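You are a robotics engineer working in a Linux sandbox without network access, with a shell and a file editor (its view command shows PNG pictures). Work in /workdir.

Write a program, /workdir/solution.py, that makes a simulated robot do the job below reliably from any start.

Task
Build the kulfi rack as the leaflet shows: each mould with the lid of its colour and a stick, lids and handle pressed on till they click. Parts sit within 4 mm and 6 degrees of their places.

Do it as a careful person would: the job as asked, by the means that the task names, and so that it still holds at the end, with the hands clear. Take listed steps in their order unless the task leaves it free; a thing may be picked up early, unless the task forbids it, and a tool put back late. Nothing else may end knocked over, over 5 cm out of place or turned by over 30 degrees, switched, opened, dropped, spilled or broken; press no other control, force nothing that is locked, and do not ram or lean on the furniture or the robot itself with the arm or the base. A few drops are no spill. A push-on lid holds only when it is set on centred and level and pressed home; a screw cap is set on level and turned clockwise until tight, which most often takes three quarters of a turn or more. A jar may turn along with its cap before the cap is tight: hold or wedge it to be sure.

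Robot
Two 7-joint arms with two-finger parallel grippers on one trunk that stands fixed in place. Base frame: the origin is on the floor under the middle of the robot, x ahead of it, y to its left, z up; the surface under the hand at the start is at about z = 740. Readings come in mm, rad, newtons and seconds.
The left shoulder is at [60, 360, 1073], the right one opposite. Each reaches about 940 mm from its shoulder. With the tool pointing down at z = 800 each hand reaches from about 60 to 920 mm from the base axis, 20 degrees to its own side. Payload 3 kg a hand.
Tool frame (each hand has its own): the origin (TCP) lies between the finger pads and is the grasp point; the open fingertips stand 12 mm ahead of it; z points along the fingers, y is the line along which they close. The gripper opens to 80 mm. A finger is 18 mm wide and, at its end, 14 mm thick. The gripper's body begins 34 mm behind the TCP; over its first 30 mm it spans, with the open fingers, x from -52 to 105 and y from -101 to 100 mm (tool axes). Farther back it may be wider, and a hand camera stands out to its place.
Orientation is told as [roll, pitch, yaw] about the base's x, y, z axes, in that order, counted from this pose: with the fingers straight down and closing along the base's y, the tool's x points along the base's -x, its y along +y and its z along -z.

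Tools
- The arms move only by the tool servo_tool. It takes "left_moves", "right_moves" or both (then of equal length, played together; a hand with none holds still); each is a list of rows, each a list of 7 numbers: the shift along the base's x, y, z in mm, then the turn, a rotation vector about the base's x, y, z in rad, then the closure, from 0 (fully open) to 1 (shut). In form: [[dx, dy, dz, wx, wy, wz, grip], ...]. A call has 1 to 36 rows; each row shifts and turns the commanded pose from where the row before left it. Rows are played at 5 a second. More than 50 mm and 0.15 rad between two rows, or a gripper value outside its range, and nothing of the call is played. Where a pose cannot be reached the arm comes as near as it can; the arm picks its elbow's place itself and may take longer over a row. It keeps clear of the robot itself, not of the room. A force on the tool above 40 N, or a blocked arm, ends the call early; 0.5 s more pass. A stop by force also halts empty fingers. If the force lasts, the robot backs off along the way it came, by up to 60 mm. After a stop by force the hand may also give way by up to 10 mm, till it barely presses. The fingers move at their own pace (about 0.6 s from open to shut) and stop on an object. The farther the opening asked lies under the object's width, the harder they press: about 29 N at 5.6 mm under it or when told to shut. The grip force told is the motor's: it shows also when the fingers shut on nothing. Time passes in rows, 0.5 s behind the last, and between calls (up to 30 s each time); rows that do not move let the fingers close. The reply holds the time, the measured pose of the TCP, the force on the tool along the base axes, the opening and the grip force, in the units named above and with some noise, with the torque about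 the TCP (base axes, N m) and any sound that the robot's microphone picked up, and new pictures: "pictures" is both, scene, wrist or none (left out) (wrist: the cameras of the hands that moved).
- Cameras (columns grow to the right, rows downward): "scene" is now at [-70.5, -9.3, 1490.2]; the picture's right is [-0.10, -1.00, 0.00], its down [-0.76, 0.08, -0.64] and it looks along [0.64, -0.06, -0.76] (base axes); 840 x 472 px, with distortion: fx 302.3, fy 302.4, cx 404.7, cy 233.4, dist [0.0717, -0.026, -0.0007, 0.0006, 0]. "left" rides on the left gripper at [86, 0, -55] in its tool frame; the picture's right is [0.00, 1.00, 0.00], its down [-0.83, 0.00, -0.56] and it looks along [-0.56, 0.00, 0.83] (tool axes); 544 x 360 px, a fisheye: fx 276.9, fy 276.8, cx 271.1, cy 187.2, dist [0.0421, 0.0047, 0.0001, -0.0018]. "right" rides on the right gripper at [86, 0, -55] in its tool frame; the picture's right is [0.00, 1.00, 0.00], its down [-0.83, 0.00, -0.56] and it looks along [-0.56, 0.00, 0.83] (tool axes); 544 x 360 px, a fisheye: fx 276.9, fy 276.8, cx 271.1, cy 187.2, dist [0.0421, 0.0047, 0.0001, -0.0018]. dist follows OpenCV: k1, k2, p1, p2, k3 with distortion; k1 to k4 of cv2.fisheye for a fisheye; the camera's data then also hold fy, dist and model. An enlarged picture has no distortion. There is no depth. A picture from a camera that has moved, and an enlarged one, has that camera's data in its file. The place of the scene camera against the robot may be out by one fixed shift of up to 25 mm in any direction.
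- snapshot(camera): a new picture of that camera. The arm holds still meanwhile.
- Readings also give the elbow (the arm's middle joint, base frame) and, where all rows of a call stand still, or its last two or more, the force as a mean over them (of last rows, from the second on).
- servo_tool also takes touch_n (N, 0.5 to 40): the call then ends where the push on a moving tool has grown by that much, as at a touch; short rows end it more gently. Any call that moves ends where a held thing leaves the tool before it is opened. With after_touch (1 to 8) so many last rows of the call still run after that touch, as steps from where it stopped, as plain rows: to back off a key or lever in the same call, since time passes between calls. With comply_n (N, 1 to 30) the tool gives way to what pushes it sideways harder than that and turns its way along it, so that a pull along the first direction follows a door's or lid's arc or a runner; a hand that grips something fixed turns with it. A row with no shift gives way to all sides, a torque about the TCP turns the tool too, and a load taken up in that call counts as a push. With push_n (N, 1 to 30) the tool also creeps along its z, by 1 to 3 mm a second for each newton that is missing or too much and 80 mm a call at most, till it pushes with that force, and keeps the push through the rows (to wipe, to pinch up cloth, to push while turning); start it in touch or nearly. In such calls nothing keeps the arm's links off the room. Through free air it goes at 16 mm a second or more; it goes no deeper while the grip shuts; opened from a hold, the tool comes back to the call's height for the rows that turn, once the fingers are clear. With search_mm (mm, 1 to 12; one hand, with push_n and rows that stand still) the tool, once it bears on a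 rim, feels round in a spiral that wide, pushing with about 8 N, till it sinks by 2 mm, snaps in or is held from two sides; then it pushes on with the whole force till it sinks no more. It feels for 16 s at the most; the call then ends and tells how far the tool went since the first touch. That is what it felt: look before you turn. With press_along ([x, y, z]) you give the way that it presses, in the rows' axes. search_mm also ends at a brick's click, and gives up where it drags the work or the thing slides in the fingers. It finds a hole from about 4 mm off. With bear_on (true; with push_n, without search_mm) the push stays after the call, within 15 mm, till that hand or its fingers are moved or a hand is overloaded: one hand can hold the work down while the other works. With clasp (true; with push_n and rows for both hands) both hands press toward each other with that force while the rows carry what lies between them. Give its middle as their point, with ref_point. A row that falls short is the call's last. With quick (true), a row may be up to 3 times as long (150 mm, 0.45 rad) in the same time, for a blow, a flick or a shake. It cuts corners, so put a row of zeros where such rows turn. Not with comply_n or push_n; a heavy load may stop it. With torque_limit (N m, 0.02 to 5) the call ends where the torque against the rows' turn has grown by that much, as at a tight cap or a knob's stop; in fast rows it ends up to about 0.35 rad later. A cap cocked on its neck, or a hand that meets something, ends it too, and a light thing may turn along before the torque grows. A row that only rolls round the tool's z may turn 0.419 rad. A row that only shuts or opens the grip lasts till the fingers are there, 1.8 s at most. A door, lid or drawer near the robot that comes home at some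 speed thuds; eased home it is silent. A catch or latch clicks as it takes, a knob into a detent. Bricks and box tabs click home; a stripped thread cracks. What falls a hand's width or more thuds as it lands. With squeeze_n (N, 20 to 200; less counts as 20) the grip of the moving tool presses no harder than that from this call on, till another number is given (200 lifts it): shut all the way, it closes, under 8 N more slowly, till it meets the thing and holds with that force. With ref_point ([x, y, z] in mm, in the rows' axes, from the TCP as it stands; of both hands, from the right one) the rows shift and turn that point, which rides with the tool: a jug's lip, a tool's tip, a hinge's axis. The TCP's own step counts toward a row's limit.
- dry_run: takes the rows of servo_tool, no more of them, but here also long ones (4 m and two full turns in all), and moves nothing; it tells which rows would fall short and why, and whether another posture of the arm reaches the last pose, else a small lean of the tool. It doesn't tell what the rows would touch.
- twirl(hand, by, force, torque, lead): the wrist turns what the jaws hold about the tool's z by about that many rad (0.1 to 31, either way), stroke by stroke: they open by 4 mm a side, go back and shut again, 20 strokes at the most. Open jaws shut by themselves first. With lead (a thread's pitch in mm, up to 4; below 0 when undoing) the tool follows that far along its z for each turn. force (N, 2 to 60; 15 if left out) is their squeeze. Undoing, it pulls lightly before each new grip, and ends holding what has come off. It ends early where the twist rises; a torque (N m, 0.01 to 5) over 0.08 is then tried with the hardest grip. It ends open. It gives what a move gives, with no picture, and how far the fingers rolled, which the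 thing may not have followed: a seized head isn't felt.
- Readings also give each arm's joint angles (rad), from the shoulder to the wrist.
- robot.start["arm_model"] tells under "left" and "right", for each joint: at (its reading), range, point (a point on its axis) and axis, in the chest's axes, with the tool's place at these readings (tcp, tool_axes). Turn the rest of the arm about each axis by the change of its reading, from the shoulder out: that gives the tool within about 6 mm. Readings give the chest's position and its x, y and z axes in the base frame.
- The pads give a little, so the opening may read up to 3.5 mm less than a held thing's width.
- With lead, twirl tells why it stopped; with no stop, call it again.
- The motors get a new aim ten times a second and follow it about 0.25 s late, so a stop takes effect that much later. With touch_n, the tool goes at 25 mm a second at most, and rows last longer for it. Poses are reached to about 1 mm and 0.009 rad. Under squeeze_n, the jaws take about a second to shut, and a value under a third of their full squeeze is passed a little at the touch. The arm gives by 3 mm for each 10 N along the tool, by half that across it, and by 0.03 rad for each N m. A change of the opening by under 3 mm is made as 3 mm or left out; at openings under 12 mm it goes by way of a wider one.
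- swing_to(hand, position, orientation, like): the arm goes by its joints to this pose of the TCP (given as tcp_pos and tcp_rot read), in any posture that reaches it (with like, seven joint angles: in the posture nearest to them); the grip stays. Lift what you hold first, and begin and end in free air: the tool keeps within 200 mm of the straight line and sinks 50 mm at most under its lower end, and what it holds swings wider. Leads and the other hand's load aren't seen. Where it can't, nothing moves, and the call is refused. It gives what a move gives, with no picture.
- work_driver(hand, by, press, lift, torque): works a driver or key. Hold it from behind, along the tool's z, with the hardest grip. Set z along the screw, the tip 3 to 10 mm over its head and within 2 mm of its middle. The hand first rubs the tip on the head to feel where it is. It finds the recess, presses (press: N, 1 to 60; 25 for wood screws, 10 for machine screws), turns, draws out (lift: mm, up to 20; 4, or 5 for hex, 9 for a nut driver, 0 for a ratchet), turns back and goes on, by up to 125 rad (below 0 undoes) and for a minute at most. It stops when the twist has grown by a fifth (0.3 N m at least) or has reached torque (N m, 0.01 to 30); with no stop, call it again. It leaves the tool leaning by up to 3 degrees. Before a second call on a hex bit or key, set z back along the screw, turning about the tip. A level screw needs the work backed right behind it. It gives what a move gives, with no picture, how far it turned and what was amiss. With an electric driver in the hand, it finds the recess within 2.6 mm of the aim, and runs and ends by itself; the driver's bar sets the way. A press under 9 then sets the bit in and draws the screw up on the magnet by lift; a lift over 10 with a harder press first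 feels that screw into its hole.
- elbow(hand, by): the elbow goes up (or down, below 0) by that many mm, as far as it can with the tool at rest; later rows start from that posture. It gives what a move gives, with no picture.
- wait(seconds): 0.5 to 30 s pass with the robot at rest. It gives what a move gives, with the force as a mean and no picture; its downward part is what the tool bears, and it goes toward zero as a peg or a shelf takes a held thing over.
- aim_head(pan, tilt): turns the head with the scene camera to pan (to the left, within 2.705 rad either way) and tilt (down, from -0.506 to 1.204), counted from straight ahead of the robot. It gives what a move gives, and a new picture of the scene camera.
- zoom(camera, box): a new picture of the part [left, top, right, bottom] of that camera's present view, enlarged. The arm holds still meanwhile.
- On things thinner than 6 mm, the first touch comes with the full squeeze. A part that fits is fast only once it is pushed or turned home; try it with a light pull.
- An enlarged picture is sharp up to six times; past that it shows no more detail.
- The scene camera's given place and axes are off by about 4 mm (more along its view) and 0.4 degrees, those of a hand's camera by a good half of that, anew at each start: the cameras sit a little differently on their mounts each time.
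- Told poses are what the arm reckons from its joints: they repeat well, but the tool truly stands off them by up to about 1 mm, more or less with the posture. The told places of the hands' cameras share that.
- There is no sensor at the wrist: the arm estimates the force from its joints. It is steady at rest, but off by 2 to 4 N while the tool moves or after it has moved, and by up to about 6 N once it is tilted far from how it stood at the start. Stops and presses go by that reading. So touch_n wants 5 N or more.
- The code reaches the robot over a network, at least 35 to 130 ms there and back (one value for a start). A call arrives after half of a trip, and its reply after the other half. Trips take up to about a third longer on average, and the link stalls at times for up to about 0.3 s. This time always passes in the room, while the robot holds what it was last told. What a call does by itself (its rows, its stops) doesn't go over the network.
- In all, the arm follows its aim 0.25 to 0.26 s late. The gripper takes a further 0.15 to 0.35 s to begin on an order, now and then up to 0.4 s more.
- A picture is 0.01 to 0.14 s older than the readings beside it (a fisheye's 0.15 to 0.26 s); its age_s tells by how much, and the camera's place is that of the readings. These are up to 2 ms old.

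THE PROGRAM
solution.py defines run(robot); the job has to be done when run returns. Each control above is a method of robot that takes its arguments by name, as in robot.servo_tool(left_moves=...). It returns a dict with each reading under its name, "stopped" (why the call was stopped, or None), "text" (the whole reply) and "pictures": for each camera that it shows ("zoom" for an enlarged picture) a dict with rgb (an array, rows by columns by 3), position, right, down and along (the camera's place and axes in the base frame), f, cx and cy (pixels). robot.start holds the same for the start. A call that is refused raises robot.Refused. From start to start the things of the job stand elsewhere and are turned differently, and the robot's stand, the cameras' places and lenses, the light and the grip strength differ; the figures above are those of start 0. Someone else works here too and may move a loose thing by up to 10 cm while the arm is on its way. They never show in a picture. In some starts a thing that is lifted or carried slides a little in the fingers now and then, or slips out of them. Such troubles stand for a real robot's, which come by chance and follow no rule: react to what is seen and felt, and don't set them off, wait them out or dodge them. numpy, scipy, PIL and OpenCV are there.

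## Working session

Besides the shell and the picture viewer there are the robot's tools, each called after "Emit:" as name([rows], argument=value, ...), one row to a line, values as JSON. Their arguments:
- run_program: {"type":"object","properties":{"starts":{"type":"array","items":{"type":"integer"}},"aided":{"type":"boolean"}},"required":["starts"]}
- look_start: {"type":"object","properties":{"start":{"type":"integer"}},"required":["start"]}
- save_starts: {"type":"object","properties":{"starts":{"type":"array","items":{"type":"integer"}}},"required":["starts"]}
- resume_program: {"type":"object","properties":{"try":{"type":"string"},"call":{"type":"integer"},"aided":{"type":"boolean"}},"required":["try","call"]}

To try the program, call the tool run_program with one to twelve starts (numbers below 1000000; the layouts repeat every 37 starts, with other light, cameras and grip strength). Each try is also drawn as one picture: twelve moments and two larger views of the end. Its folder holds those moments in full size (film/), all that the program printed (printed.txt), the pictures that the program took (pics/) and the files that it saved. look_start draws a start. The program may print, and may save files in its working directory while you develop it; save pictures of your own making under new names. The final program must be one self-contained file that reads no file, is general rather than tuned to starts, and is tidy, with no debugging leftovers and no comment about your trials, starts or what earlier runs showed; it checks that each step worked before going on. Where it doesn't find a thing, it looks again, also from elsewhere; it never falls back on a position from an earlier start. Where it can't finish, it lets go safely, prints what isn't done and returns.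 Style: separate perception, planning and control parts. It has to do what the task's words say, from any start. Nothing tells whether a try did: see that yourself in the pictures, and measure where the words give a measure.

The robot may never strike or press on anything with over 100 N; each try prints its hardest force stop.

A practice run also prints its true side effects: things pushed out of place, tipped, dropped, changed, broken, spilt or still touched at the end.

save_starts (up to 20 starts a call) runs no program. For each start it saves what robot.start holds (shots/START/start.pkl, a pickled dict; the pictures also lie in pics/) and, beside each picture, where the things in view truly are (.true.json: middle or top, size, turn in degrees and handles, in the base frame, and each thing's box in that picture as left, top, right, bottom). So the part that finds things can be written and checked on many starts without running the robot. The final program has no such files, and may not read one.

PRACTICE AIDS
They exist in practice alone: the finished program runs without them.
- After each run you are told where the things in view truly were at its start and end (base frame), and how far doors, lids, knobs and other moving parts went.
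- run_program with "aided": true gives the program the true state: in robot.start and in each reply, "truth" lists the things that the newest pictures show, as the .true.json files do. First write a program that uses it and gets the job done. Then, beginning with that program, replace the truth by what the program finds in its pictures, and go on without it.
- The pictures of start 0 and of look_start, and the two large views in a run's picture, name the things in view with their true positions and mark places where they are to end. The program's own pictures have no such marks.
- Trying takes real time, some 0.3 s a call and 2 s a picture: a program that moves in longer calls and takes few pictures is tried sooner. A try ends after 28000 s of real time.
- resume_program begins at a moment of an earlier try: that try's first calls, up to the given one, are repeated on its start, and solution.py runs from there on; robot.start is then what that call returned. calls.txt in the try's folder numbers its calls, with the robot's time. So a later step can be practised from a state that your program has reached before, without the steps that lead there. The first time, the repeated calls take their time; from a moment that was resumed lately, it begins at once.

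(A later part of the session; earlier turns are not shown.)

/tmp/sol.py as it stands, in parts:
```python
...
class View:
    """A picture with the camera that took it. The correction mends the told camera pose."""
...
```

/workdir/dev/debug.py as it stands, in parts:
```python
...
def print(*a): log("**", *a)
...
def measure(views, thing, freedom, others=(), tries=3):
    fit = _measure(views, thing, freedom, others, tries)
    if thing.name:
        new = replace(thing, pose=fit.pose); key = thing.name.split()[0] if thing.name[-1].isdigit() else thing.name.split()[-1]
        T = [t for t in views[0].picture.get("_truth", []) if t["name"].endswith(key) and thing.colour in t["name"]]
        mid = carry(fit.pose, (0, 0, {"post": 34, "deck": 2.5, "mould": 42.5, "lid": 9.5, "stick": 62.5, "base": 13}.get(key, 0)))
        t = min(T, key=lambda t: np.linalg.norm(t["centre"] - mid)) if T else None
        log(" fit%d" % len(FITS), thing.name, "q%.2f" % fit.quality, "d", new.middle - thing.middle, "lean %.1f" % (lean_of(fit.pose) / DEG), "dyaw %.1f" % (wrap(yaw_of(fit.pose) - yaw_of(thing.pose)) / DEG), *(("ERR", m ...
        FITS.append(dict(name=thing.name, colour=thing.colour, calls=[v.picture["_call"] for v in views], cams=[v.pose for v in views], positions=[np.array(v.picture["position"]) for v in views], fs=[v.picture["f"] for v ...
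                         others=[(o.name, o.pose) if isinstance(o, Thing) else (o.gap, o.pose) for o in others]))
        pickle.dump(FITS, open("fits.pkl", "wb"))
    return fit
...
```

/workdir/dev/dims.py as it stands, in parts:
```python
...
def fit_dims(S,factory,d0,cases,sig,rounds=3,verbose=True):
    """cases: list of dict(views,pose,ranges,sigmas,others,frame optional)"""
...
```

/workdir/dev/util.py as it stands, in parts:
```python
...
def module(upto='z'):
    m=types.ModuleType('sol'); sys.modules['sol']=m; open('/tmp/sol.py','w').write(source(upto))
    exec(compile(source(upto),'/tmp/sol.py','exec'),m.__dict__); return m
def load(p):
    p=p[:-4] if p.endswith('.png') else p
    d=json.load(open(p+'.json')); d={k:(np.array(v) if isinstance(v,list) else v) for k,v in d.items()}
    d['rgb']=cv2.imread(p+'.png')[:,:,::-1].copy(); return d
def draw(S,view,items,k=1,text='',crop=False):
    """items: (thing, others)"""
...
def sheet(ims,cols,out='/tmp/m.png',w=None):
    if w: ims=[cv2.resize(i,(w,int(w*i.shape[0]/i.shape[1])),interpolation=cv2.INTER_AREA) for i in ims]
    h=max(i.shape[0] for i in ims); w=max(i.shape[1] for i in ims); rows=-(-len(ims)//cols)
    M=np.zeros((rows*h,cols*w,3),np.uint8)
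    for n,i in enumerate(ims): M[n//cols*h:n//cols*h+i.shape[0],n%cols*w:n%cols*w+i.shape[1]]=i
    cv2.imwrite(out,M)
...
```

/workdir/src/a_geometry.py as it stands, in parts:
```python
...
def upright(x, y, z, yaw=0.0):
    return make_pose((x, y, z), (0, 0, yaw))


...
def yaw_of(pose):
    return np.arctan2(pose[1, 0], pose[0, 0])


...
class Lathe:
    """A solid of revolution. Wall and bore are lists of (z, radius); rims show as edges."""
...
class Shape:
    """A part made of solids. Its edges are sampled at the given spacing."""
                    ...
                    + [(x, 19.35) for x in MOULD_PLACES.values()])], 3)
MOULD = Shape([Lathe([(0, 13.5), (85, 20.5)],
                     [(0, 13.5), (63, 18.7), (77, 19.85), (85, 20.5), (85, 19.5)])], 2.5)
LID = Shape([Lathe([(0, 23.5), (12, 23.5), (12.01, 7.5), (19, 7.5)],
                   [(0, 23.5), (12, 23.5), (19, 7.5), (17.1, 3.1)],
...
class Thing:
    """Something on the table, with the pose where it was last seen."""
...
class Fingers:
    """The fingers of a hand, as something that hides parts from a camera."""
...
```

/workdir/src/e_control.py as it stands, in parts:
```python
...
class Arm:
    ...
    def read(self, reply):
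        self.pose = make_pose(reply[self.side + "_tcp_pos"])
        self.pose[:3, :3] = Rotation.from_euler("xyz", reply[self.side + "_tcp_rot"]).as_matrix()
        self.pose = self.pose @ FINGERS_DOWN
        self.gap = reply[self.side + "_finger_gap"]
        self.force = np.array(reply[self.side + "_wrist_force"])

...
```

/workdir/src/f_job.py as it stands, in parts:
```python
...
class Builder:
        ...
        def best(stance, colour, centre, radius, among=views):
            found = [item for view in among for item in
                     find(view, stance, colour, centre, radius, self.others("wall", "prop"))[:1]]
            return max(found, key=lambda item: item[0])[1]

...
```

```bash
cd /workdir/dev; cat > fits.py <<'E'
from util import *
import pickle, os
def shape_of(S,name):
    k=name.split()[0] if name[-1].isdigit() else name.split()[-1]
    return dict(post=S.POST,deck=S.DECK,mould=S.MOULD,lid=S.LID,stick=S.STICK,base=S.BASE,handle=S.HANDLE,holder=S.HOLDER,leaflet=S.LEAFLET,prop=S.LEAFLET_PROP,wall=S.WALL,tray=getattr(S,'TRAY',None))[k]
_idx={}
def views_of(S,run,f):
    if run not in _idx:
        _idx[run]=[(p,json.load(open(p))) for p in sorted(glob.glob(run+'/pics/*.json')) if 'true' not in p]
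    out=[]
    for n,(pos,ff,cam) in enumerate(zip(f['positions'],f['fs'],f['cams'])):
        c=[(np.abs(np.array(d['position'])-pos).sum()+abs(d['f']-ff)+(abs(d['cx']-f['cxs'][n][0])+abs(d['cy']-f['cxs'][n][1]) if 'cxs' in f else 0),p) for p,d in _idx[run]]
        c.sort(key=lambda a:a[0]); best=[p for e,p in c if e<c[0][0]+1e-6]
        v=S.View(load(best[min(n,len(best)-1)][:-5])); v.pose=cam; out.append(v)
    return out
def others_of(S,f): return [S.Thing(n,shape_of(S,n),p) if isinstance(n,str) else S.Fingers(p,n) for n,p in f['others']]
def get(S,run,i):
    f=pickle.load(open(run+'/fits.pkl','rb'))[i]
    return f,views_of(S,run,f),S.Thing(f['name'],shape_of(S,f['name']),f['pose'],f['colour']),others_of(S,f)
if __name__=='__main__':
    S=module(); run='/workdir/runs/'+sys.argv[1]; ims=[]
    for i in map(int,sys.argv[2:]):
        f,vs,t,o=get(S,run,i)
        for v in vs: ims.append(draw(S,v,[(t,o)],2,'%d %s q%.2f'%(i,t.name,f['q']),crop=490))
    sheet(ims,3)
E
cd ..; sed -i 's/fs=\[v.picture\["f"\] for v in views\],/fs=[v.picture["f"] for v in views], cxs=[(v.picture["cx"], v.picture["cy"]) for v in views],/' dev/debug.py; grep "fit[0-9]" runs/017_start0/log.txt | cut -c7-130 | sed -n 9,62p
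```

```text
 fit8 post 1 q0.83 d [-0.2 -0.5 -0.6] lean 0.1 dyaw -0.0 ERR [ 0.8 -0.  -0.6] tilt 0
 fit9 post 2 q0.68 d [ 2.4  2.1 -0.1] lean 0.1 dyaw 0.0 ERR [ 0.8 -0.2  0.7] tilt 0
 fit10 post 2 q0.76 d [ 0.5  0.6 -0.7] lean 0.9 dyaw 0.0 ERR [ 1.   0.5 -0.4] tilt 0
 fit11 base q0.43 d [ 1.9 -2.2 -0.1] lean 0.1 dyaw 0.5 ERR [ 0.1 -2.5  1. ] tilt 0
 fit12 post 2 q0.82 d [-0.9 -0.5 -0.6] lean 0.1 dyaw 0.0 ERR [ 0.8  0.2 -0.6] tilt 0
 fit13 deck q0.86 d [ 0.5 -0.  -0.3] lean 0.1 dyaw -0.0 ERR [ 0.8 -0.7  0.2] tilt 0
 fit14 deck q0.65 d [-0.6  0.4  0.7] lean 0.3 dyaw 0.2 ERR [-0.7 -0.4 -0.5] tilt 0
 fit15 post 1 q0.69 d [-1.4 -1.9 -0.1] lean 0.0 dyaw 0.0 ERR [-0.4 -1.4 -0.1] tilt 0
 fit16 post 2 q0.82 d [-2.2 -0.6 -0. ] lean 0.0 dyaw 0.0 ERR [-0.4  0.1 -0. ] tilt 0
 fit17 deck q0.78 d [-0.1  0.7 -0.7] lean 0.2 dyaw 0.1 ERR [-0.4 -0.4 -0.2] tilt 0
 fit18 orange mould q0.73 d [6.  0.8 0.2] lean 0.1 dyaw 0.0 ERR [1.4 0.2 3.2] tilt 0
 fit19 orange mould q0.74 d [1.  0.3 0.4] lean 1.4 dyaw -0.0 ERR [3.1 0.1 3.1] tilt 0
 fit20 deck q0.73 d [ 1.1  0.3 -0. ] lean 0.0 dyaw 0.2 ERR [ 0.8 -0.7  0.5] tilt 0
 fit21 orange mould q0.59 d [-2.  -0.6  0.8] lean 0.2 dyaw 0.0 ERR [ 1.7 -1.3  1.3] tilt 0
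 fit22 deck q0.80 d [-2.   0.6  0.3] lean 0.5 dyaw 0.0 ERR [-0.1 -0.1  0.8] tilt 0
 fit23 deck q0.80 d [-2.5  0.3  0.5] lean 0.4 dyaw 0.0 ERR [-0.6 -0.5  1. ] tilt 0
 fit24 deck q0.74 d [-2.7  0.2  0.3] lean 0.1 dyaw -0.1 ERR [-0.9 -0.5  0.8] tilt 0
 fit25 deck q0.73 d [-2.   0.6  0.2] lean 0.2 dyaw -0.0 ERR [-0.2 -0.1  0.7] tilt 0
 fit26 green mould q0.47 d [ 1.6 -0.4  0.1] lean 0.1 dyaw 0.0 ERR [ 0.5 -0.6  0.7] tilt 0
 fit27 green mould q0.65 d [1.7 1.7 1.8] lean 0.2 dyaw -0.0 ERR [0.6 0.4 1.9] tilt 0
 fit28 deck q0.68 d [-0.1  0.7 -0. ] lean 0.0 dyaw -0.2 ERR [-0.7  0.5  0.5] tilt 0
 fit29 green mould q0.51 d [0.2 0.5 2.2] lean 1.6 dyaw 0.0 ERR [1.2 0.9 2.7] tilt 0
 fit30 pink mould q0.61 d [ 6.7  0.1 -0.1] lean 0.1 dyaw -0.0 ERR [ 1.4 -0.4  5.1] tilt 0
 fit31 pink mould q0.71 d [ 0.7  0.2 -1.1] lean 1.9 dyaw -0.0 ERR [1.1 1.3 3.4] tilt 1
 fit32 deck q0.59 d [ 0.1 -0.6 -0. ] lean 0.0 dyaw -0.0 ERR [-0.6 -0.1  0.4] tilt 0
 fit33 pink mould q0.56 d [0.3 1.1 0.5] lean 0.8 dyaw 0.0 ERR [-0.5 -1.7  1. ] tilt 0
 fit34 purple mould q0.48 d [3.4 1.7 0.2] lean 0.1 dyaw 0.0 ERR [-1.1  1.   2.3] tilt 0
 fit35 purple mould q0.67 d [0.7 0.1 0.1] lean 0.2 dyaw -0.0 ERR [1.9 1.1 2. ] tilt 0
 fit36 deck q0.71 d [ 0.5 -0.2 -0. ] lean 0.0 dyaw -0.2 ERR [-0.1 -0.3  0.4] tilt 0
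 fit37 purple mould q0.48 d [ 2.   2.  -1.2] lean 0.6 dyaw 0.0 ERR [ 2.9  3.1 -0.7] tilt 0
 fit38 orange lid q0.51 d [2.5 2.1 0.1] lean 0.0 dyaw 0.0 ERR [1.  1.7 2.7] tilt 0
 fit39 orange lid q0.64 d [-1.5  1.5 -1.4] lean 1.7 dyaw -0.0 ERR [-0.1  1.2  0.9] tilt 0
 fit40 orange mould q0.39 d [-2.4 -0.1  0.1] lean 0.0 dyaw 0.0 ERR [ 1.3 -0.9  0.6] tilt 0
 fit41 orange lid q0.65 d [-2.6 -0.   1.3] lean 0.1 dyaw 0.0 ERR [0.8 1.6 1.3] tilt 0
 fit42 green lid q0.70 d [ 2.2 -2.7 -0.1] lean 0.0 dyaw 0.0 ERR [ 0.7 -3.1  2.8] tilt 0
 fit43 green lid q0.63 d [ 0.3  1.2 -0.7] lean 1.7 dyaw -0.0 ERR [ 0.1 -1.7  1.1] tilt 0
 fit44 green mould q0.42 d [-0.6 -5.5 -0.1] lean 0.0 dyaw -0.0 ERR [-1.6 -6.1 -0.6] tilt 0
 fit45 green lid q0.74 d [ 2.5 -1.9  1.6] lean 0.7 dyaw 0.0 ERR [ 0.4 -2.3  1.6] tilt 0
 fit46 pink lid q0.71 d [ 1.2 -1.9 -0.2] lean 0.1 dyaw 0.0 ERR [-0.5 -1.9  3.2] tilt 0
 fit47 pink lid q0.67 d [-0.2  0.5 -1.1] lean 1.4 dyaw -0.0 ERR [-0.9 -1.5  1.1] tilt 0
 fit48 pink mould q0.40 d [-2.4 -1.7 -0. ] lean 0.0 dyaw 0.0 ERR [-3.3 -3.4  0.5] tilt 0
 fit49 pink lid q0.69 d [6.1 3.9 1.8] lean 0.1 dyaw -0.0 ERR [-0.7 -1.4  1.8] tilt 0
 fit50 purple lid q0.68 d [ 0.6 -0.8  0.1] lean 0.0 dyaw -0.0 ERR [-1.3 -1.3  2.6] tilt 0
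 fit51 purple lid q0.62 d [-0.1  0.4 -0.7] lean 1.8 dyaw -0.0 ERR [-1.1 -1.4  1.5] tilt 0
 fit52 purple mould q0.39 d [-3.9 -6.1 -0.1] lean 0.0 dyaw -0.0 ERR [-3.1 -4.9  0.4] tilt 0
 fit53 purple lid q0.70 d [6.6 1.7 1.5] lean 1.0 dyaw -0.0 ERR [-0.1 -1.6  1.5] tilt 0
 fit54 stick 1 q0.87 d [4.8 0.8 0. ] lean 1.7 dyaw 0.0 ERR [0.5 0.2 0.4] tilt 2
 fit55 stick 1 q0.64 d [ 1.5 -0.1  0.1] lean 0.6 dyaw -0.0 ERR [0.7 0.1 0.7] tilt 2
 fit56 orange lid q0.55 d [-3.1 -2.8  0.1] lean 0.0 dyaw 0.0 ERR [ 0.4 -0.2  0.1] tilt 0
 fit57 stick 1 q0.78 d [-0.4 -1.2 -0.1] lean 0.1 dyaw 0.0 ERR [ 0.9  0.  -0.6] tilt 1
 fit58 stick 2 q0.88 d [ 2.8 -1.3 -0. ] lean 0.2 dyaw -0.0 ERR [-0.8 -1.3  1.3] tilt 0
 fit59 stick 2 q0.78 d [0.2 0.7 0.1] lean 1.0 dyaw -0.0 ERR [ 0.2 -0.6  1.1] tilt 0
 fit60 green lid q0.53 d [ 1.6 -1.4  0.1] lean 0.0 dyaw 0.0 ERR [0.5 0.2 0.1] tilt 0
 fit61 stick 2 q0.83 d [-0.5 -0.9 -0.2] lean 0.1 dyaw 0.0 ERR [-0.2 -0.9  0.3] tilt 0
```

```bash
cd /workdir/dev; python3 fits.py 017_start0 18 19 21 40 44 45
```

```text
(no output)
```

View /tmp/m.png

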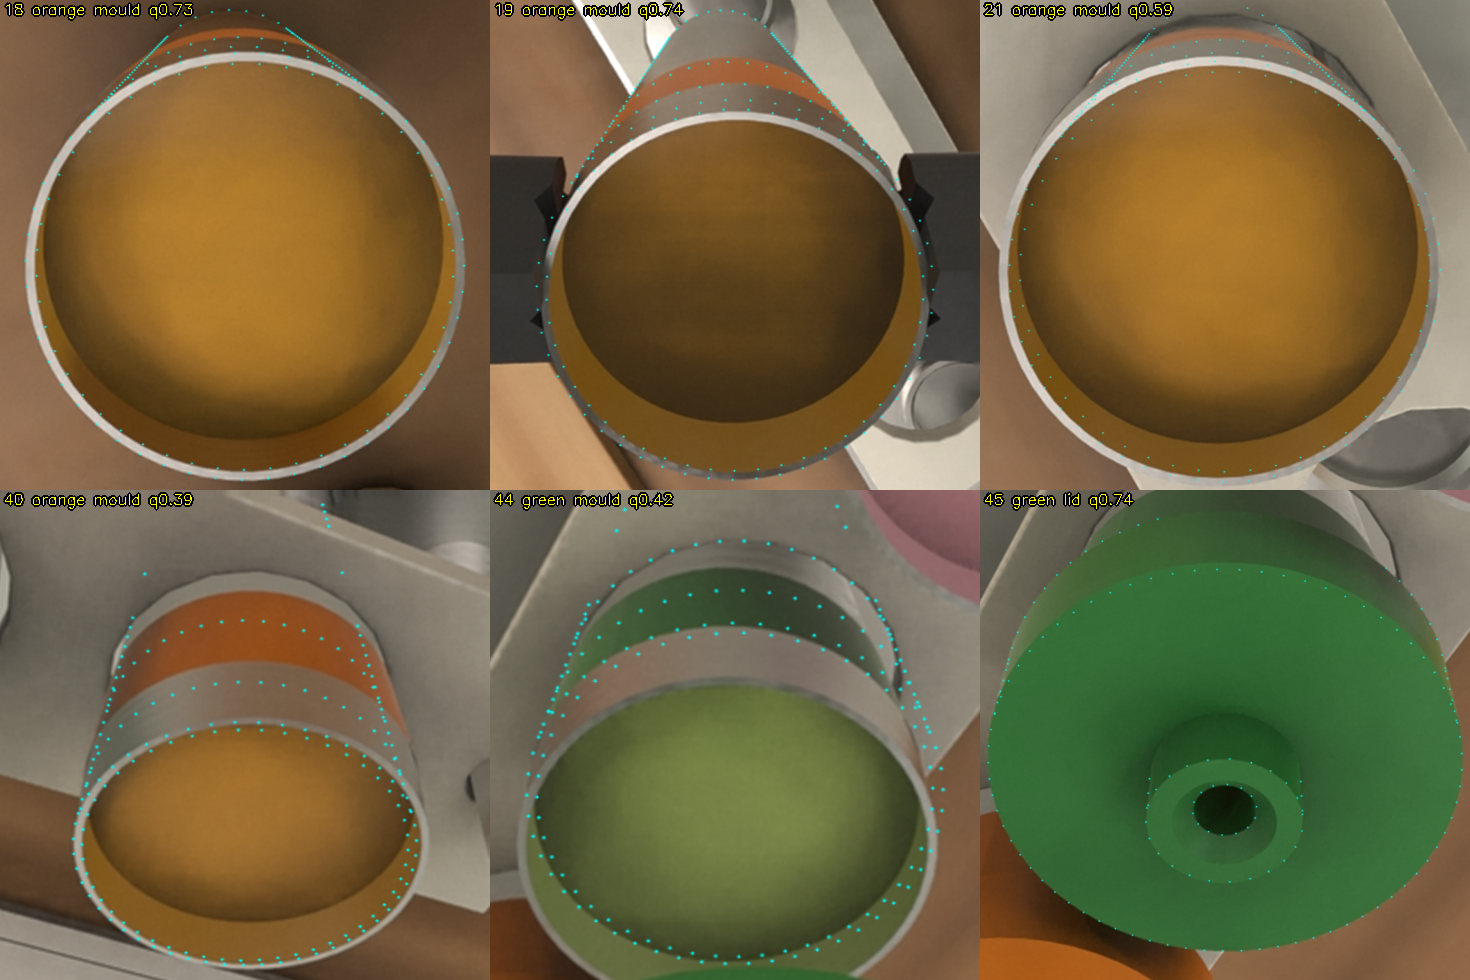

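```bash
cd /workdir/dev; cat dims.py; python3 -c "
import pickle
F=pickle.load(open('../runs/017_start0/fits.pkl','rb')); print(F[40]['truth'])"
```

```text
# fits the dimensions of a shape to many views
from util import *
from scipy.optimize import least_squares
def fit_dims(S,factory,d0,cases,sig,rounds=3,verbose=True):
    """cases: list of dict(views,pose,ranges,sigmas,others,frame optional)"""
    d=np.array(d0,float); names=None
    for r in range(rounds):
        shape=factory(d); rows=[]; qs=[]
        H=np.diag(1/np.array(sig,float)**2); g=H@(np.array(d0)-d)
        for c in cases:
            t=S.Thing('x',shape,c['pose']); fr=S.Freedom(c.get('frame',c['pose']),c['ranges'] if r==0 else tuple(min(x,1.0 if i<3 else 0.005) for i,x in enumerate(c['ranges'])),c['sigmas'])
            f=S.measure(c['views'],t,fr,c.get('others',())); c['q']=f.quality
            if f.quality<c.get('minq',0.3): continue
            c['pose']=f.pose; qs.append(f.quality); A=[];b=[]
            for v in c['views']:
                eye=S.inside_frame(f.pose,v.eye); P0,_=shape.edges(eye)
                P,n=S.visible_edges(v,S.replace(t,pose=f.pose),c.get('others',()))
                if len(P)<6: continue
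                idx=np.argmin(((P[:,None]-P0[None])**2).sum(-1),1)
                m=S.match_edges(v,f.pose,P,n,c.get('reach',1.0)); e=m.misses(f.pose); cols=[]
                for k in range(len(d)):
                    for h in (1e-3,-1e-3):
                        dd=d.copy(); dd[k]+=h; P1,_=factory(dd).edges(eye)
                        if P1.shape==P0.shape: break
                    cols.append((S.replace(m,points=P1[idx]).misses(f.pose)-e)/h if P1.shape==P0.shape else 0*e)
                for k in range(6):
                    by=np.zeros(6); by[k]=1e-4; cols.append((m.misses(fr.move(f.pose,by))-e)/1e-4)
                w=m.weights/(1+(e/c.get('tol',0.6))**2); A.append(np.array(cols).T*w[:,None]); b.append(-e*w)
            A=np.vstack(A); b=np.concatenate(b); n=len(d); N=A.T@A/.25; y=A.T@b/.25
            N[n:,n:]+=np.diag(1/np.array(c['sigmas'],float)**2); K=N[:n,n:]@np.linalg.inv(N[n:,n:])
            H=H+N[:n,:n]-K@N[n:,:n]; g=g+y[:n]-K@y[n:]
        d=d+np.linalg.solve(H,g)
        if verbose: print('n',len(qs),'q %.2f'%np.mean(qs),d)
    print('sd',np.sqrt(np.diag(np.linalg.inv(H))))
    return d
{'name': 'orange kulfi mould', 'centre': [699.0, -41.0, 792.0], 'size': [41.0, 41.0, 85.0], 'yaw': 176.0, 'tilt': 0, 'foot_top_z': [750.0, 835.0]}
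```

```bash
cd /workdir/dev; cat > t10.py <<'E'
from fits import *; from dims import fit_dims
S=module()
def cases(key,half,runs=('017_start0','017_start2','017_start3'),every=1):
    out=[]
    for r in runs:
        run='/workdir/runs/'+r
        for f in pickle.load(open(run+'/fits.pkl','rb')):
            if key in f['name'] and f['truth'] and len(f['cams'])==1 and f['truth']['tilt']<2:
                c=np.array(f['truth']['centre'],float); held=f['freedom'][1][4]>0.1
                if held: continue
                z=f['truth']['foot_top_z'][0]; 
                pose=S.upright(c[0],c[1],z,S.yaw_of(f['pose']))
                out.append(dict(views=views_of(S,run,f),pose=pose,ranges=(2,2,0,0,0,0),sigmas=(1.5,1.5,.4,.003,.003,1e-3),others=others_of(S,f),c0=c,f=f))
    return out[::every]
if __name__=='__main__':
    C=cases('mould',42.5); print(len(C))
    def fac(d):
        rb,ro,ri,z1,z2,zf,rf=d; R=lambda z: rb+(ro-rb)*z/85
        return S.Shape([S.Lathe([(0,rb),(85,ro)],[(0,rb),(z1,R(z1)+.15),(z2,R(z2)+.15),(85,ro),(85,ri),(zf,rf)],bore=[(zf-.5,-1),(zf-.4,rf+.2),(85,ri)])],2.5)
    d=fit_dims(S,fac,[13.5,20.5,19.6,56,72,75,18.7],C,[1,.3,.3,3,3,4,.5],rounds=4)
    E=np.array([c['pose'][:2,3]-c['c0'][:2] for c in C]); print(np.abs(E).mean(0),np.abs(E).max(0)); print(np.array([c['q'] for c in C]))
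    sheet([draw(S,c['views'][0],[(S.Thing('',fac(d),c['pose']),c['others'])],2,'q%.2f'%c['q'],crop=490) for c in C[::5][:6]],3)
E
time python3 t10.py
```

```text
33
n 33 q 0.50 [13.74 20.54 19.81 55.76 72.21 74.6  18.88]
n 33 q 0.52 [13.95 20.58 19.96 55.68 72.2  74.35 19.  ]
n 33 q 0.54 [14.09 20.6  20.05 55.7  72.2  74.16 19.1 ]
n 33 q 0.55 [14.19 20.62 20.11 55.7  72.16 74.01 19.2 ]
sd [0.04 0.02 0.02 0.12 0.1  0.14 0.06]
[0.65 0.44] [1.45 1.26]
[0.53 0.52 0.56 0.57 0.53 0.55 0.57 0.55 0.52 0.49 0.49 0.54 0.56 0.55 0.56 0.54 0.61 0.56 0.53 0.5  0.51 0.5  0.52 0.58 0.58 0.58 0.54 0.54 0.56 0.58 0.59 0.53 0.54]
real	0m17.775s
user	0m17.553s
sys	0m0.298s
```

View /tmp/m.png

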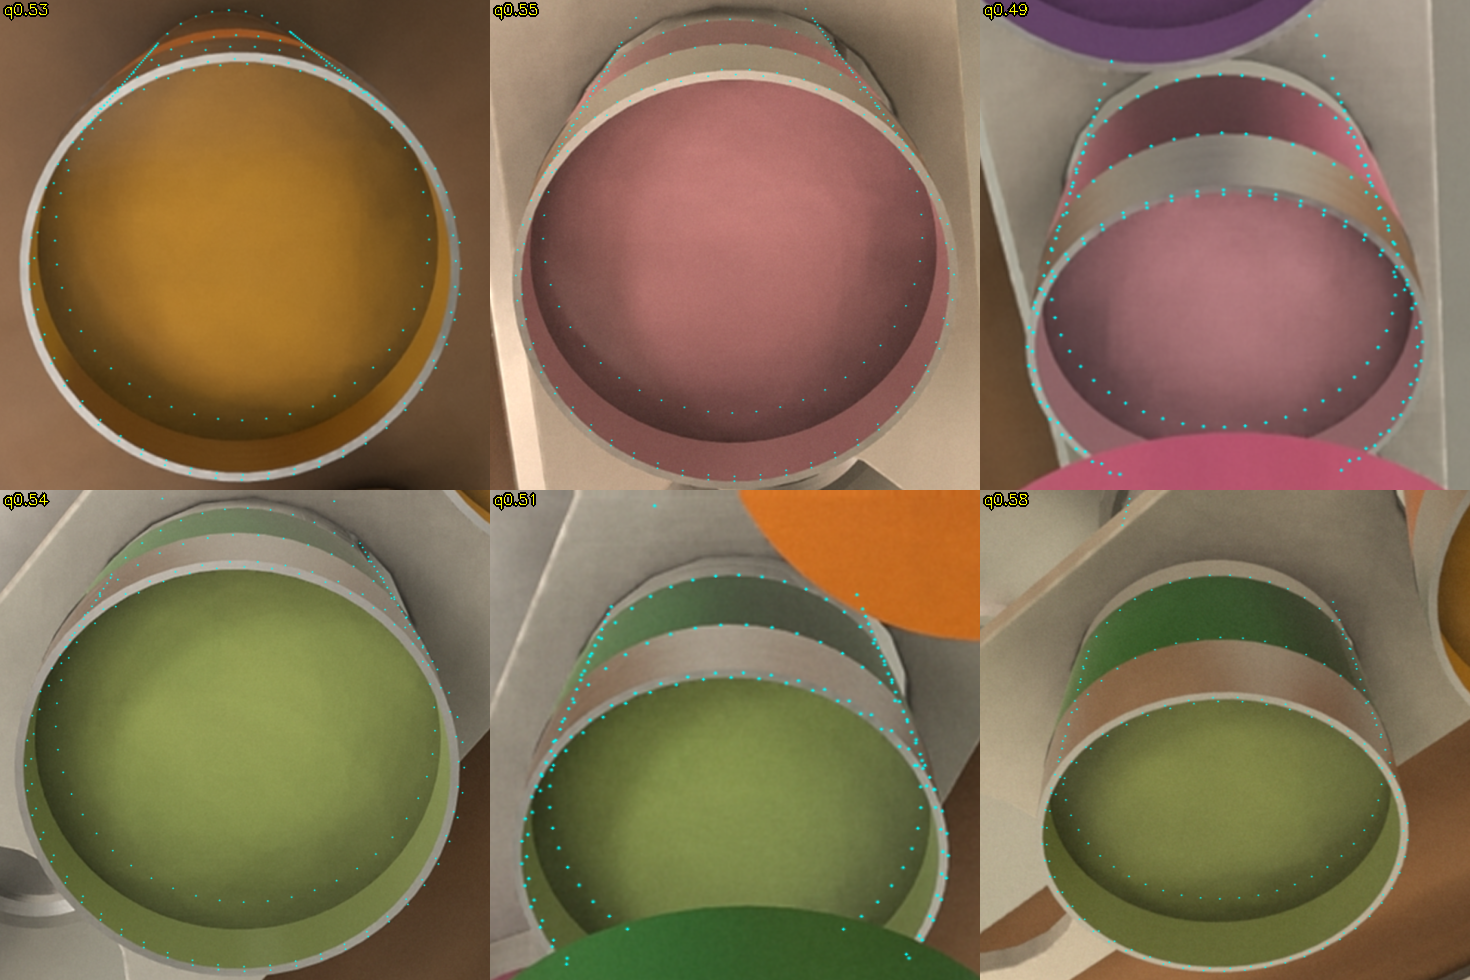

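```bash
cd /workdir/dev; sed -i 's/\[13.5,20.5,19.6,56,72,75,18.7\]/[14.3,20.9,19.95,55.7,72.2,77.5,19.6]/' t10.py; sed -i "s/c0=c,f=f/c0=c,f=f,reach=0.6,tol=0.4/" t10.py; python3 t10.py
```

```text
33
n 33 q 0.61 [14.29 20.95 20.07 56.02 72.51 77.81 19.8 ]
n 33 q 0.72 [14.29 20.99 20.09 56.45 72.89 77.67 20.01]
n 33 q 0.76 [14.31 21.   20.1  56.65 73.08 77.55 20.1 ]
n 33 q 0.74 [14.34 21.01 20.11 56.73 73.16 77.51 20.13]
sd [0.04 0.02 0.02 0.12 0.11 0.08 0.04]
[0.52 0.36] [1.35 1.02]
[0.78 0.79 0.77 0.74 0.72 0.78 0.74 0.75 0.74 0.64 0.65 0.77 0.74 0.79 0.76 0.81 0.75 0.74 0.77 0.71 0.69 0.73 0.71 0.77 0.75 0.77 0.72 0.78 0.73 0.77 0.7  0.74 0.72]
```

View /tmp/m.png

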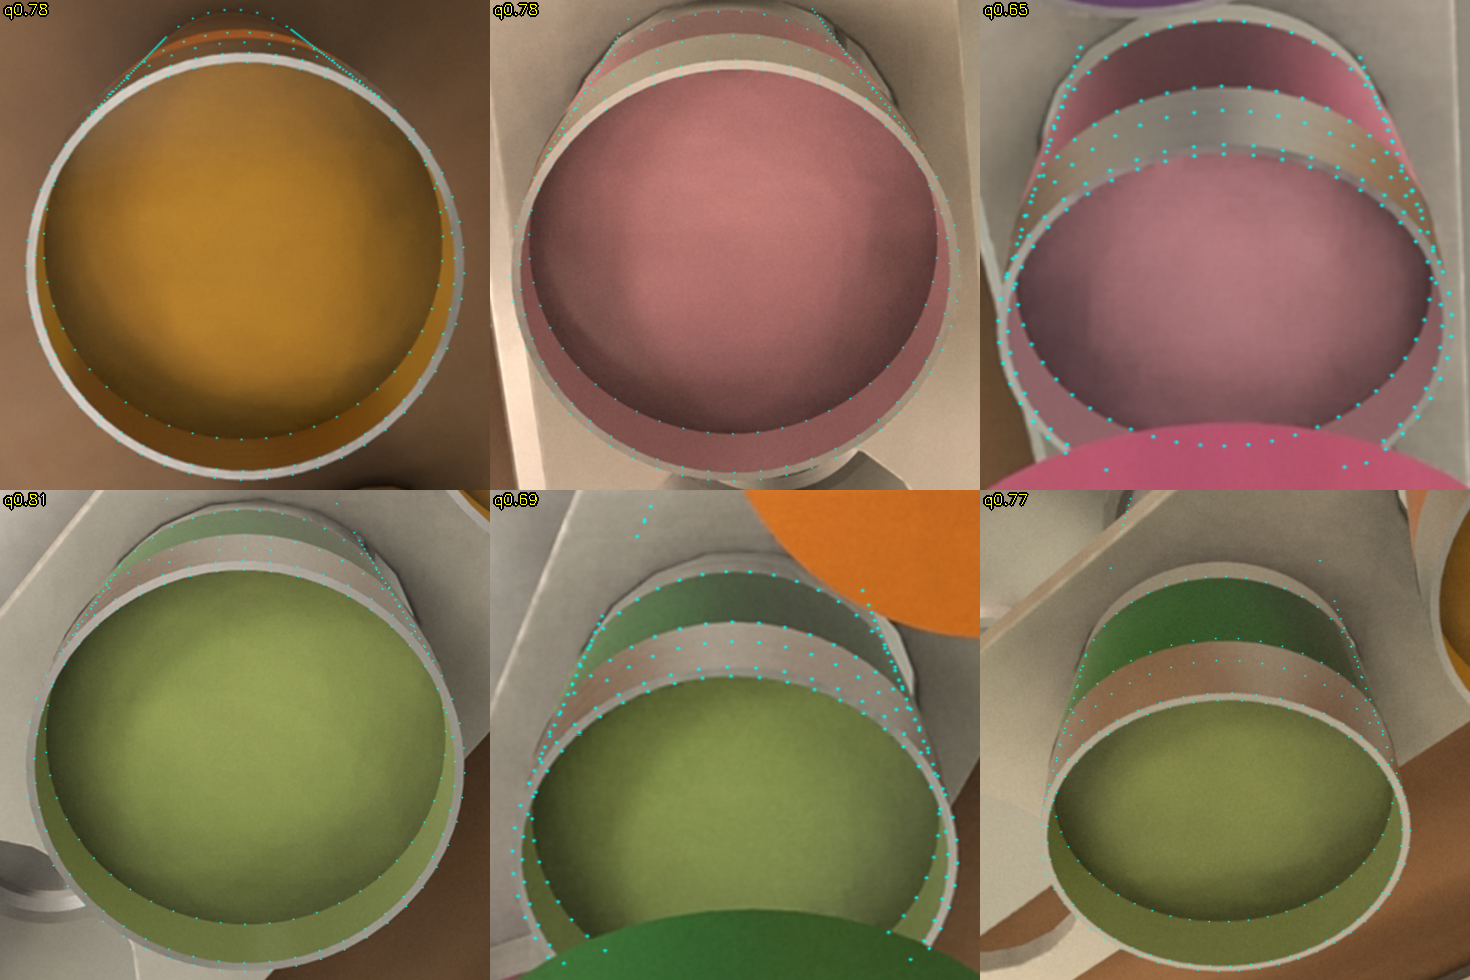

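```bash
cd /workdir; python3 - <<'E'
p='src/a_geometry.py'; s=open(p).read()
a=s.index("MOULD = Shape("); b=s.index("LID = Shape(")
s=s[:a]+'''MOULD = Shape([Lathe([(0, 14.3), (85, 21)],
                     [(0, 14.3), (56.7, 18.9), (73.2, 20.2), (85, 21), (85, 20.1), (77.5, 19.95)],
                     bore=[(77, -1), (77.1, 20), (85, 20.1)])], 2.5)
'''+s[b:]
open(p,'w').write(s)
E
cd dev; python3 fits.py 017_start2 61 62 63 6 10 ; cp /tmp/m.png /tmp/m1.png; grep "base q\|handle q" ../runs/017_start*/log.txt | cut -c14-140
```

```text
tart0/log.txt:   79  fit7 base q0.55 d [-1.6  0.6 -0. ] lean 0.1 dyaw -0.9 ERR [-1.8 -0.3  1.1] tilt 0
tart0/log.txt:  110  fit11 base q0.43 d [ 1.9 -2.2 -0.1] lean 0.1 dyaw 0.5 ERR [ 0.1 -2.5  1. ] tilt 0
tart0/log.txt:  693  fit72 handle q0.51 d [ 0.2 -0.  -0. ] lean 0.3 dyaw -0.3
tart0/log.txt:  705  fit73 handle q0.58 d [0.3 0.1 0.8] lean 0.4 dyaw -0.0
tart2/log.txt:   80  fit7 base q0.52 d [ 1.1 -0.5 -0.1] lean 0.1 dyaw 1.6 ERR [ 0.8 -1.6  0.9] tilt 0
tart2/log.txt:  146  fit15 base q0.63 d [-1.3  2.  -0.6] lean 0.1 dyaw -1.0 ERR [-1.5  0.4  0.3] tilt 0
tart2/log.txt:  572  fit61 handle q0.66 d [ 0.2  0.5 -0.2] lean 0.2 dyaw 0.8
tart2/log.txt:  584  fit62 handle q0.42 d [-1.  -0.   0.7] lean 0.4 dyaw -0.2
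tart2/log.txt:  602  fit63 handle q0.69 d [ 0.2 -0.1  0.9] lean 0.3 dyaw -0.3
tart3/log.txt:   84  fit7 base q0.51 d [ 3.3 -2.1 -0.1] lean 0.0 dyaw 1.2 ERR [ 1.8 -2.6  1.9] tilt 0
tart3/log.txt:  123  fit11 base q0.49 d [ 0.8  1.4 -0.1] lean 0.0 dyaw -1.4 ERR [ 2.6 -1.2  1.8] tilt 0
tart3/log.txt:  584  fit65 handle q0.54 d [ 0.7 -0.4  0. ] lean 0.2 dyaw 0.3
tart3/log.txt:  596  fit66 handle q0.46 d [-0.1 -0.5 -0.1] lean 0.4 dyaw -0.0
tart3/log.txt:  612  fit67 handle q0.58 d [ 1.  1. -0.] lean 0.3 dyaw 0.0
tart4/log.txt:   80  fit7 base q0.72 d [1.7 0.9 0.2] lean 0.1 dyaw 0.0 ERR [ 0.7  0.7 -0.6] tilt 0
tart4/log.txt:  122  fit11 base q0.70 d [-1.1 -1.   0.1] lean 0.1 dyaw -0.1 ERR [-0.4 -0.4 -0.5] tilt 0
tart4/log.txt:  157  fit15 handle q0.56 d [-0.3 -2.1 -0. ] lean 0.2 dyaw 0.1
tart4/log.txt:  171  fit16 handle q0.63 d [-0.1 -0.4  0.2] lean 0.5 dyaw 0.0
tart4/log.txt:  188  fit17 handle q0.64 d [0.8 1.1 0.4] lean 0.2 dyaw -0.1
```

View /tmp/m.png

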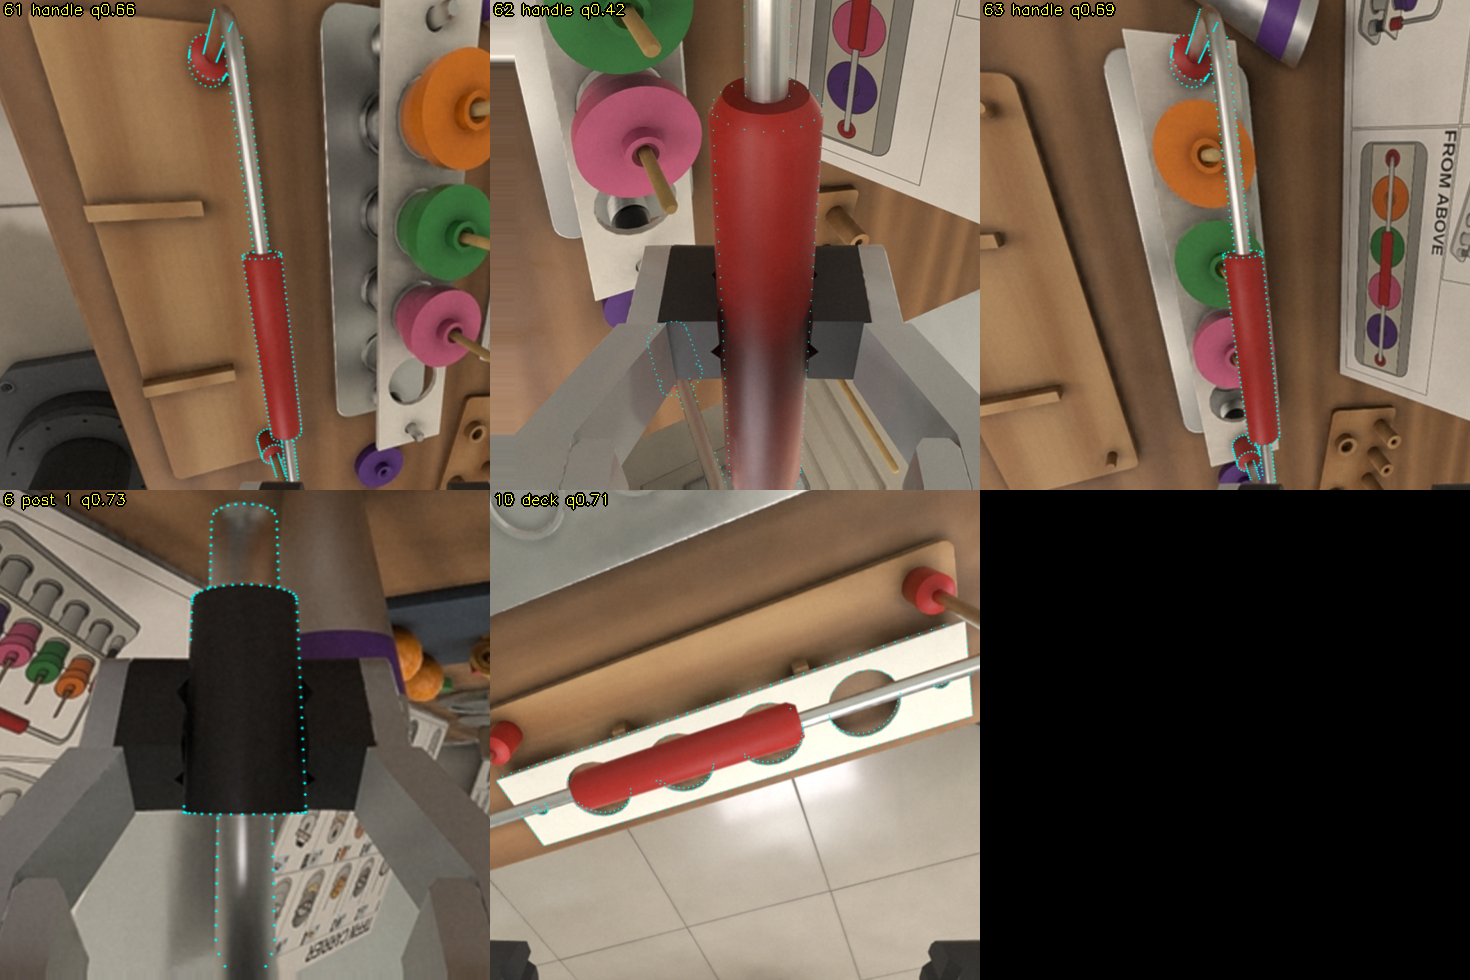

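```bash
cd /workdir; python3 -c "
import json
T=json.load(open('shots/5/pics/000_scene.true.json')); T=T['things'] if isinstance(T,dict) else T
print([t['name'] for t in T])"; grep -A30 "STEP handle" runs/017_start4/log.txt | cut -c1-200 | tail -14; grep -h "snap\|click" runs/017_start*/log.txt | grep "#" | cut -c1-150 | head -12; grep -h "stops so far: 1" runs/017_start2/log.txt | head -2 | cut -c1-400
```

```text
['kulfi rack base', 'rack post', 'rack post', 'holed deck', 'orange kulfi mould', 'bamboo stick', 'green kulfi mould', 'bamboo stick', 'pink kulfi mould', 'bamboo stick', 'purple kulfi mould', 'bamboo stick', 'orange mould lid', 'green mould lid', 'pink mould lid', 'purple mould lid']
  171  fit16 handle q0.63 d [-0.1 -0.4  0.2] lean 0.5 dyaw 0.0
  173    #73 r 3  [ 691.7 -146.8  926. ] [-24.5 -13.   56.4] F [-0.4 -1.3 -2.4] gap 15.3
  174    #74 r 2  [ 691.7 -146.9  926.2] [-24.5 -13.   56.4] F [-0.3 -1.5 -2.4] gap 15.3
  175    #75 r 2  [ 691.7 -146.9  926.1] [-24.5 -13.   56.4] F [-0.4 -1.3 -2.3] gap 15.3
  178    #76 r 12 {'touch_n': 9} [ 692.6 -147.4  909.9] [-24.8 -12.9  56.4] F [-0.1  0.2  0.8] gap 15.3 stopped in row 12 (right hand): the force on the tool changed by as much as was asked; the comma
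  178 ** height 3.406131528808146
  181    #77 r 3 {'push_n': 12, 'search_mm': 4, 'press_along': [0, 0, -1]} [ 691.1 -148.   907.7] [-24.7 -12.9  56.4] F [-2.7 -2.   1.3] gap 15.3 the right tool went since the first touch: [-1.4, -0.7
  181 ** height after search 1.2061315288082142
  181 ** heard heard: snap
  182    #78 r 2  [ 690.9 -148.3  908.1] [-24.7 -12.9  56.4] F [-4.3 -2.2  2.5] gap 15.3
  184    #79 r 3  [ 691.6 -148.2  907.8] [-24.8 -12.9  56.4] F [ 0.4  0.9 -0.4] gap 36.4
  188    #80 r 13  [ 691.9 -146.9 1016.5] [-24.8 -12.9  56.4] F [ 1.9 -0.5 -2. ] gap 36.4
  188  fit17 handle q0.64 d [0.8 1.1 0.4] lean 0.2 dyaw -0.1
  188 ** check handle 0.64 [-0.3  0.1  0.4] 0.2
  413    #161 r 9 {'touch_n': 12} [701.8 -41.1 844.7] [  0.5 -15.3 -76.7] F [-1.3 -0.3  1.1] gap 46.7 heard: snap stopped in row 9 (right hand): the f
  465    #179 r 9 {'touch_n': 12} [660.6 -80.2 842. ] [-0.9 -0.2 74.3] F [ 0.2 -1.5  1.2] gap 46.5 heard: snap stopped in row 9 (right hand): the forc
  510    #196 r 9 {'touch_n': 12} [ 617.6 -124.4  843.9] [-0.1 -2.3 37.4] F [ 2.9  4.4 -0.6] gap 46.5 heard: snap stopped in row 9 (right hand): the f
  555    #215 r 9 {'touch_n': 12} [ 581.2 -160.3  842.4] [-0.6 -8.8 52.1] F [ 1.4 -0.6 -0.7] gap 46.9 heard: snap stopped in row 8 (right hand): the f
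  363    #156 l 9 {'touch_n': 12} [761.9 123.6 841.6] [   0.2   -1.4 -112.5] F [-2.   2.6  0.5] gap 46.4 heard: snap stops so far: 1 stopped in row 9 
  436    #192 r 9 {'touch_n': 8} [681.9  49.1 844. ] [-0.1 -6.2 60.3] F [-0.5  0.3  1. ] gap 46.4 heard: snap stops so far: 1 stopped in row 8 (right 
  400    #169 r 9 {'touch_n': 12} [656.6 -65.7 844.2] [ 0.  12.4 44.9] F [1.7 0.6 1.3] gap 46.9 heard: snap stopped in row 9 (right hand): the force o
  448    #187 r 9 {'touch_n': 12} [ 623.1 -108.2  842.8] [ 0.2 -9.6 82.4] F [ 0.4 -0.9  2.6] gap 47.1 heard: snap stopped in row 9 (right hand): the f
  479    #206 r 9 {'touch_n': 12} [ 588.  -151.6  843. ] [ 0.1 -1.7 59.8] F [ 0.1  0.3 -0.1] gap 46.9 heard: snap stopped in row 8 (right hand): the f
  181    #77 r 3 {'push_n': 12, 'search_mm': 4, 'press_along': [0, 0, -1]} [ 691.1 -148.   907.7] [-24.7 -12.9  56.4] F [-2.7 -2.   1.3] gap 15.3 the 
   88    #30 l 3 {'push_n': 12, 'search_mm': 4, 'press_along': [0, 0, -1]} [793.1 153.1 791. ] [ -0.3 -29.2  15.5] F [-1.8 -0.3 -0.1] gap 18.1 the left tool went since the first touch: [1.7, -0.1, -12.0] the left forearm leant on something, up to 28 N stops so far: 1 stopped in row 3 (left hand): the arm was blocked (forearm on something outside); the commanded pose is now the measured one
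   89    #31 l 2  [793.2 152.9 791. ] [ -0.2 -29.2  15.5] F [-2.  -0.5  0. ] gap 18.1 the left forearm leant on something, up to 7 N stops so far: 1
```

```bash
cd /workdir; sed -n 26,33p runs/017_start2/calls.txt | cut -c1-300; grep -B8 -A6 "#30 " runs/017_start2/log.txt | cut -c1-200; grep -c "leant" runs/017_start*/log.txt; ls runs/017_start2/film
```

```text
26 81.5 s servo_tool
27 82.5 s servo_tool
28 83.4 s servo_tool
29 85.8 s servo_tool
30 88.2 s servo_tool
31 89.2 s servo_tool
32 90.6 s servo_tool
33 92.6 s servo_tool
   80    #24 l 28  [790.8 150.4 834.7] [  0.2 -27.9  15.1] F [-1.7 -0.7  0.4] gap 18.1
   80  fit6 post 1 q0.73 d [-0.3 -0.3  1.3] lean 0.9 dyaw -0.0 ERR [ 3.1  1.  -0.3] tilt 0
   80  fit7 base q0.52 d [ 1.1 -0.5 -0.1] lean 0.1 dyaw 1.6 ERR [ 0.8 -1.6  0.9] tilt 0
   82    #26 l 3  [789.5 152.7 811.4] [ -0.1 -28.7  15.2] F [-2.7 -0.3  1.2] gap 18.1
   82    #27 l 2  [790.6 152.6 811. ] [ -0.1 -28.6  15.3] F [-3.2 -0.7  1.4] gap 18.1
   83    #28 l 2  [790.2 152.6 811.1] [ -0.1 -28.7  15.2] F [-3.1 -0.6  0.5] gap 18.1
   86    #29 l 14 {'touch_n': 9} [791.4 152.9 803. ] [ -0.3 -29.1  15.5] F [-1.8  0.9  2.4] gap 18.1 stopped in row 9 (left hand): the force on the tool changed by as much as was asked; the commanded 
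   86 ** height 14.033133333345972
   88    #30 l 3 {'push_n': 12, 'search_mm': 4, 'press_along': [0, 0, -1]} [793.1 153.1 791. ] [ -0.3 -29.2  15.5] F [-1.8 -0.3 -0.1] gap 18.1 the left tool went since the first touch: [1.7, -0.1, -12
   88 ** height after search 2.0331333333459725
   89    #31 l 2  [793.2 152.9 791. ] [ -0.2 -29.2  15.5] F [-2.  -0.5  0. ] gap 18.1 the left forearm leant on something, up to 7 N stops so far: 1
   91    #32 l 3  [793.2 153.  791. ] [ -0.2 -29.2  15.5] F [-2.  -0.8  0.2] gap 35.9 stops so far: 1
   93    #33 l 7  [793.4 153.  845.1] [ -0.2 -29.2  15.5] F [-2.4  0.  -1.4] gap 35.9 stops so far: 1
   93  fit8 post 1 q0.81 d [-0.7 -0.  -0.3] lean 0.2 dyaw 0.0 ERR [ 1.1  0.5 -0.3] tilt 0
   93 ** check post 1 0.81 [ 2.8  0.1 -0.3] 0.2
runs/017_start0/log.txt:0
runs/017_start2/log.txt:2
runs/017_start3/log.txt:0
runs/017_start4/log.txt:0
00_0s.png
01_26s.png
02_80s.png
03_107s.png
04_137s.png
05_173s.png
06_211s.png
07_278s.png
08_345s.png
09_431s.png
10_535s.png
11_610s.png
```

```bash
cd /workdir/dev; python3 -c "
from util import *
a=cv2.imread('../runs/017_start2/film/02_80s.png'); b=cv2.imread('../runs/017_start2/film/00_0s.png'); print(a.shape)
sheet([cv2.resize(x[60:330,200:650],None,fx=1.66,fy=1.66,interpolation=cv2.INTER_CUBIC) for x in (b,a)],2)"
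```

```text
(400, 640, 3)
```

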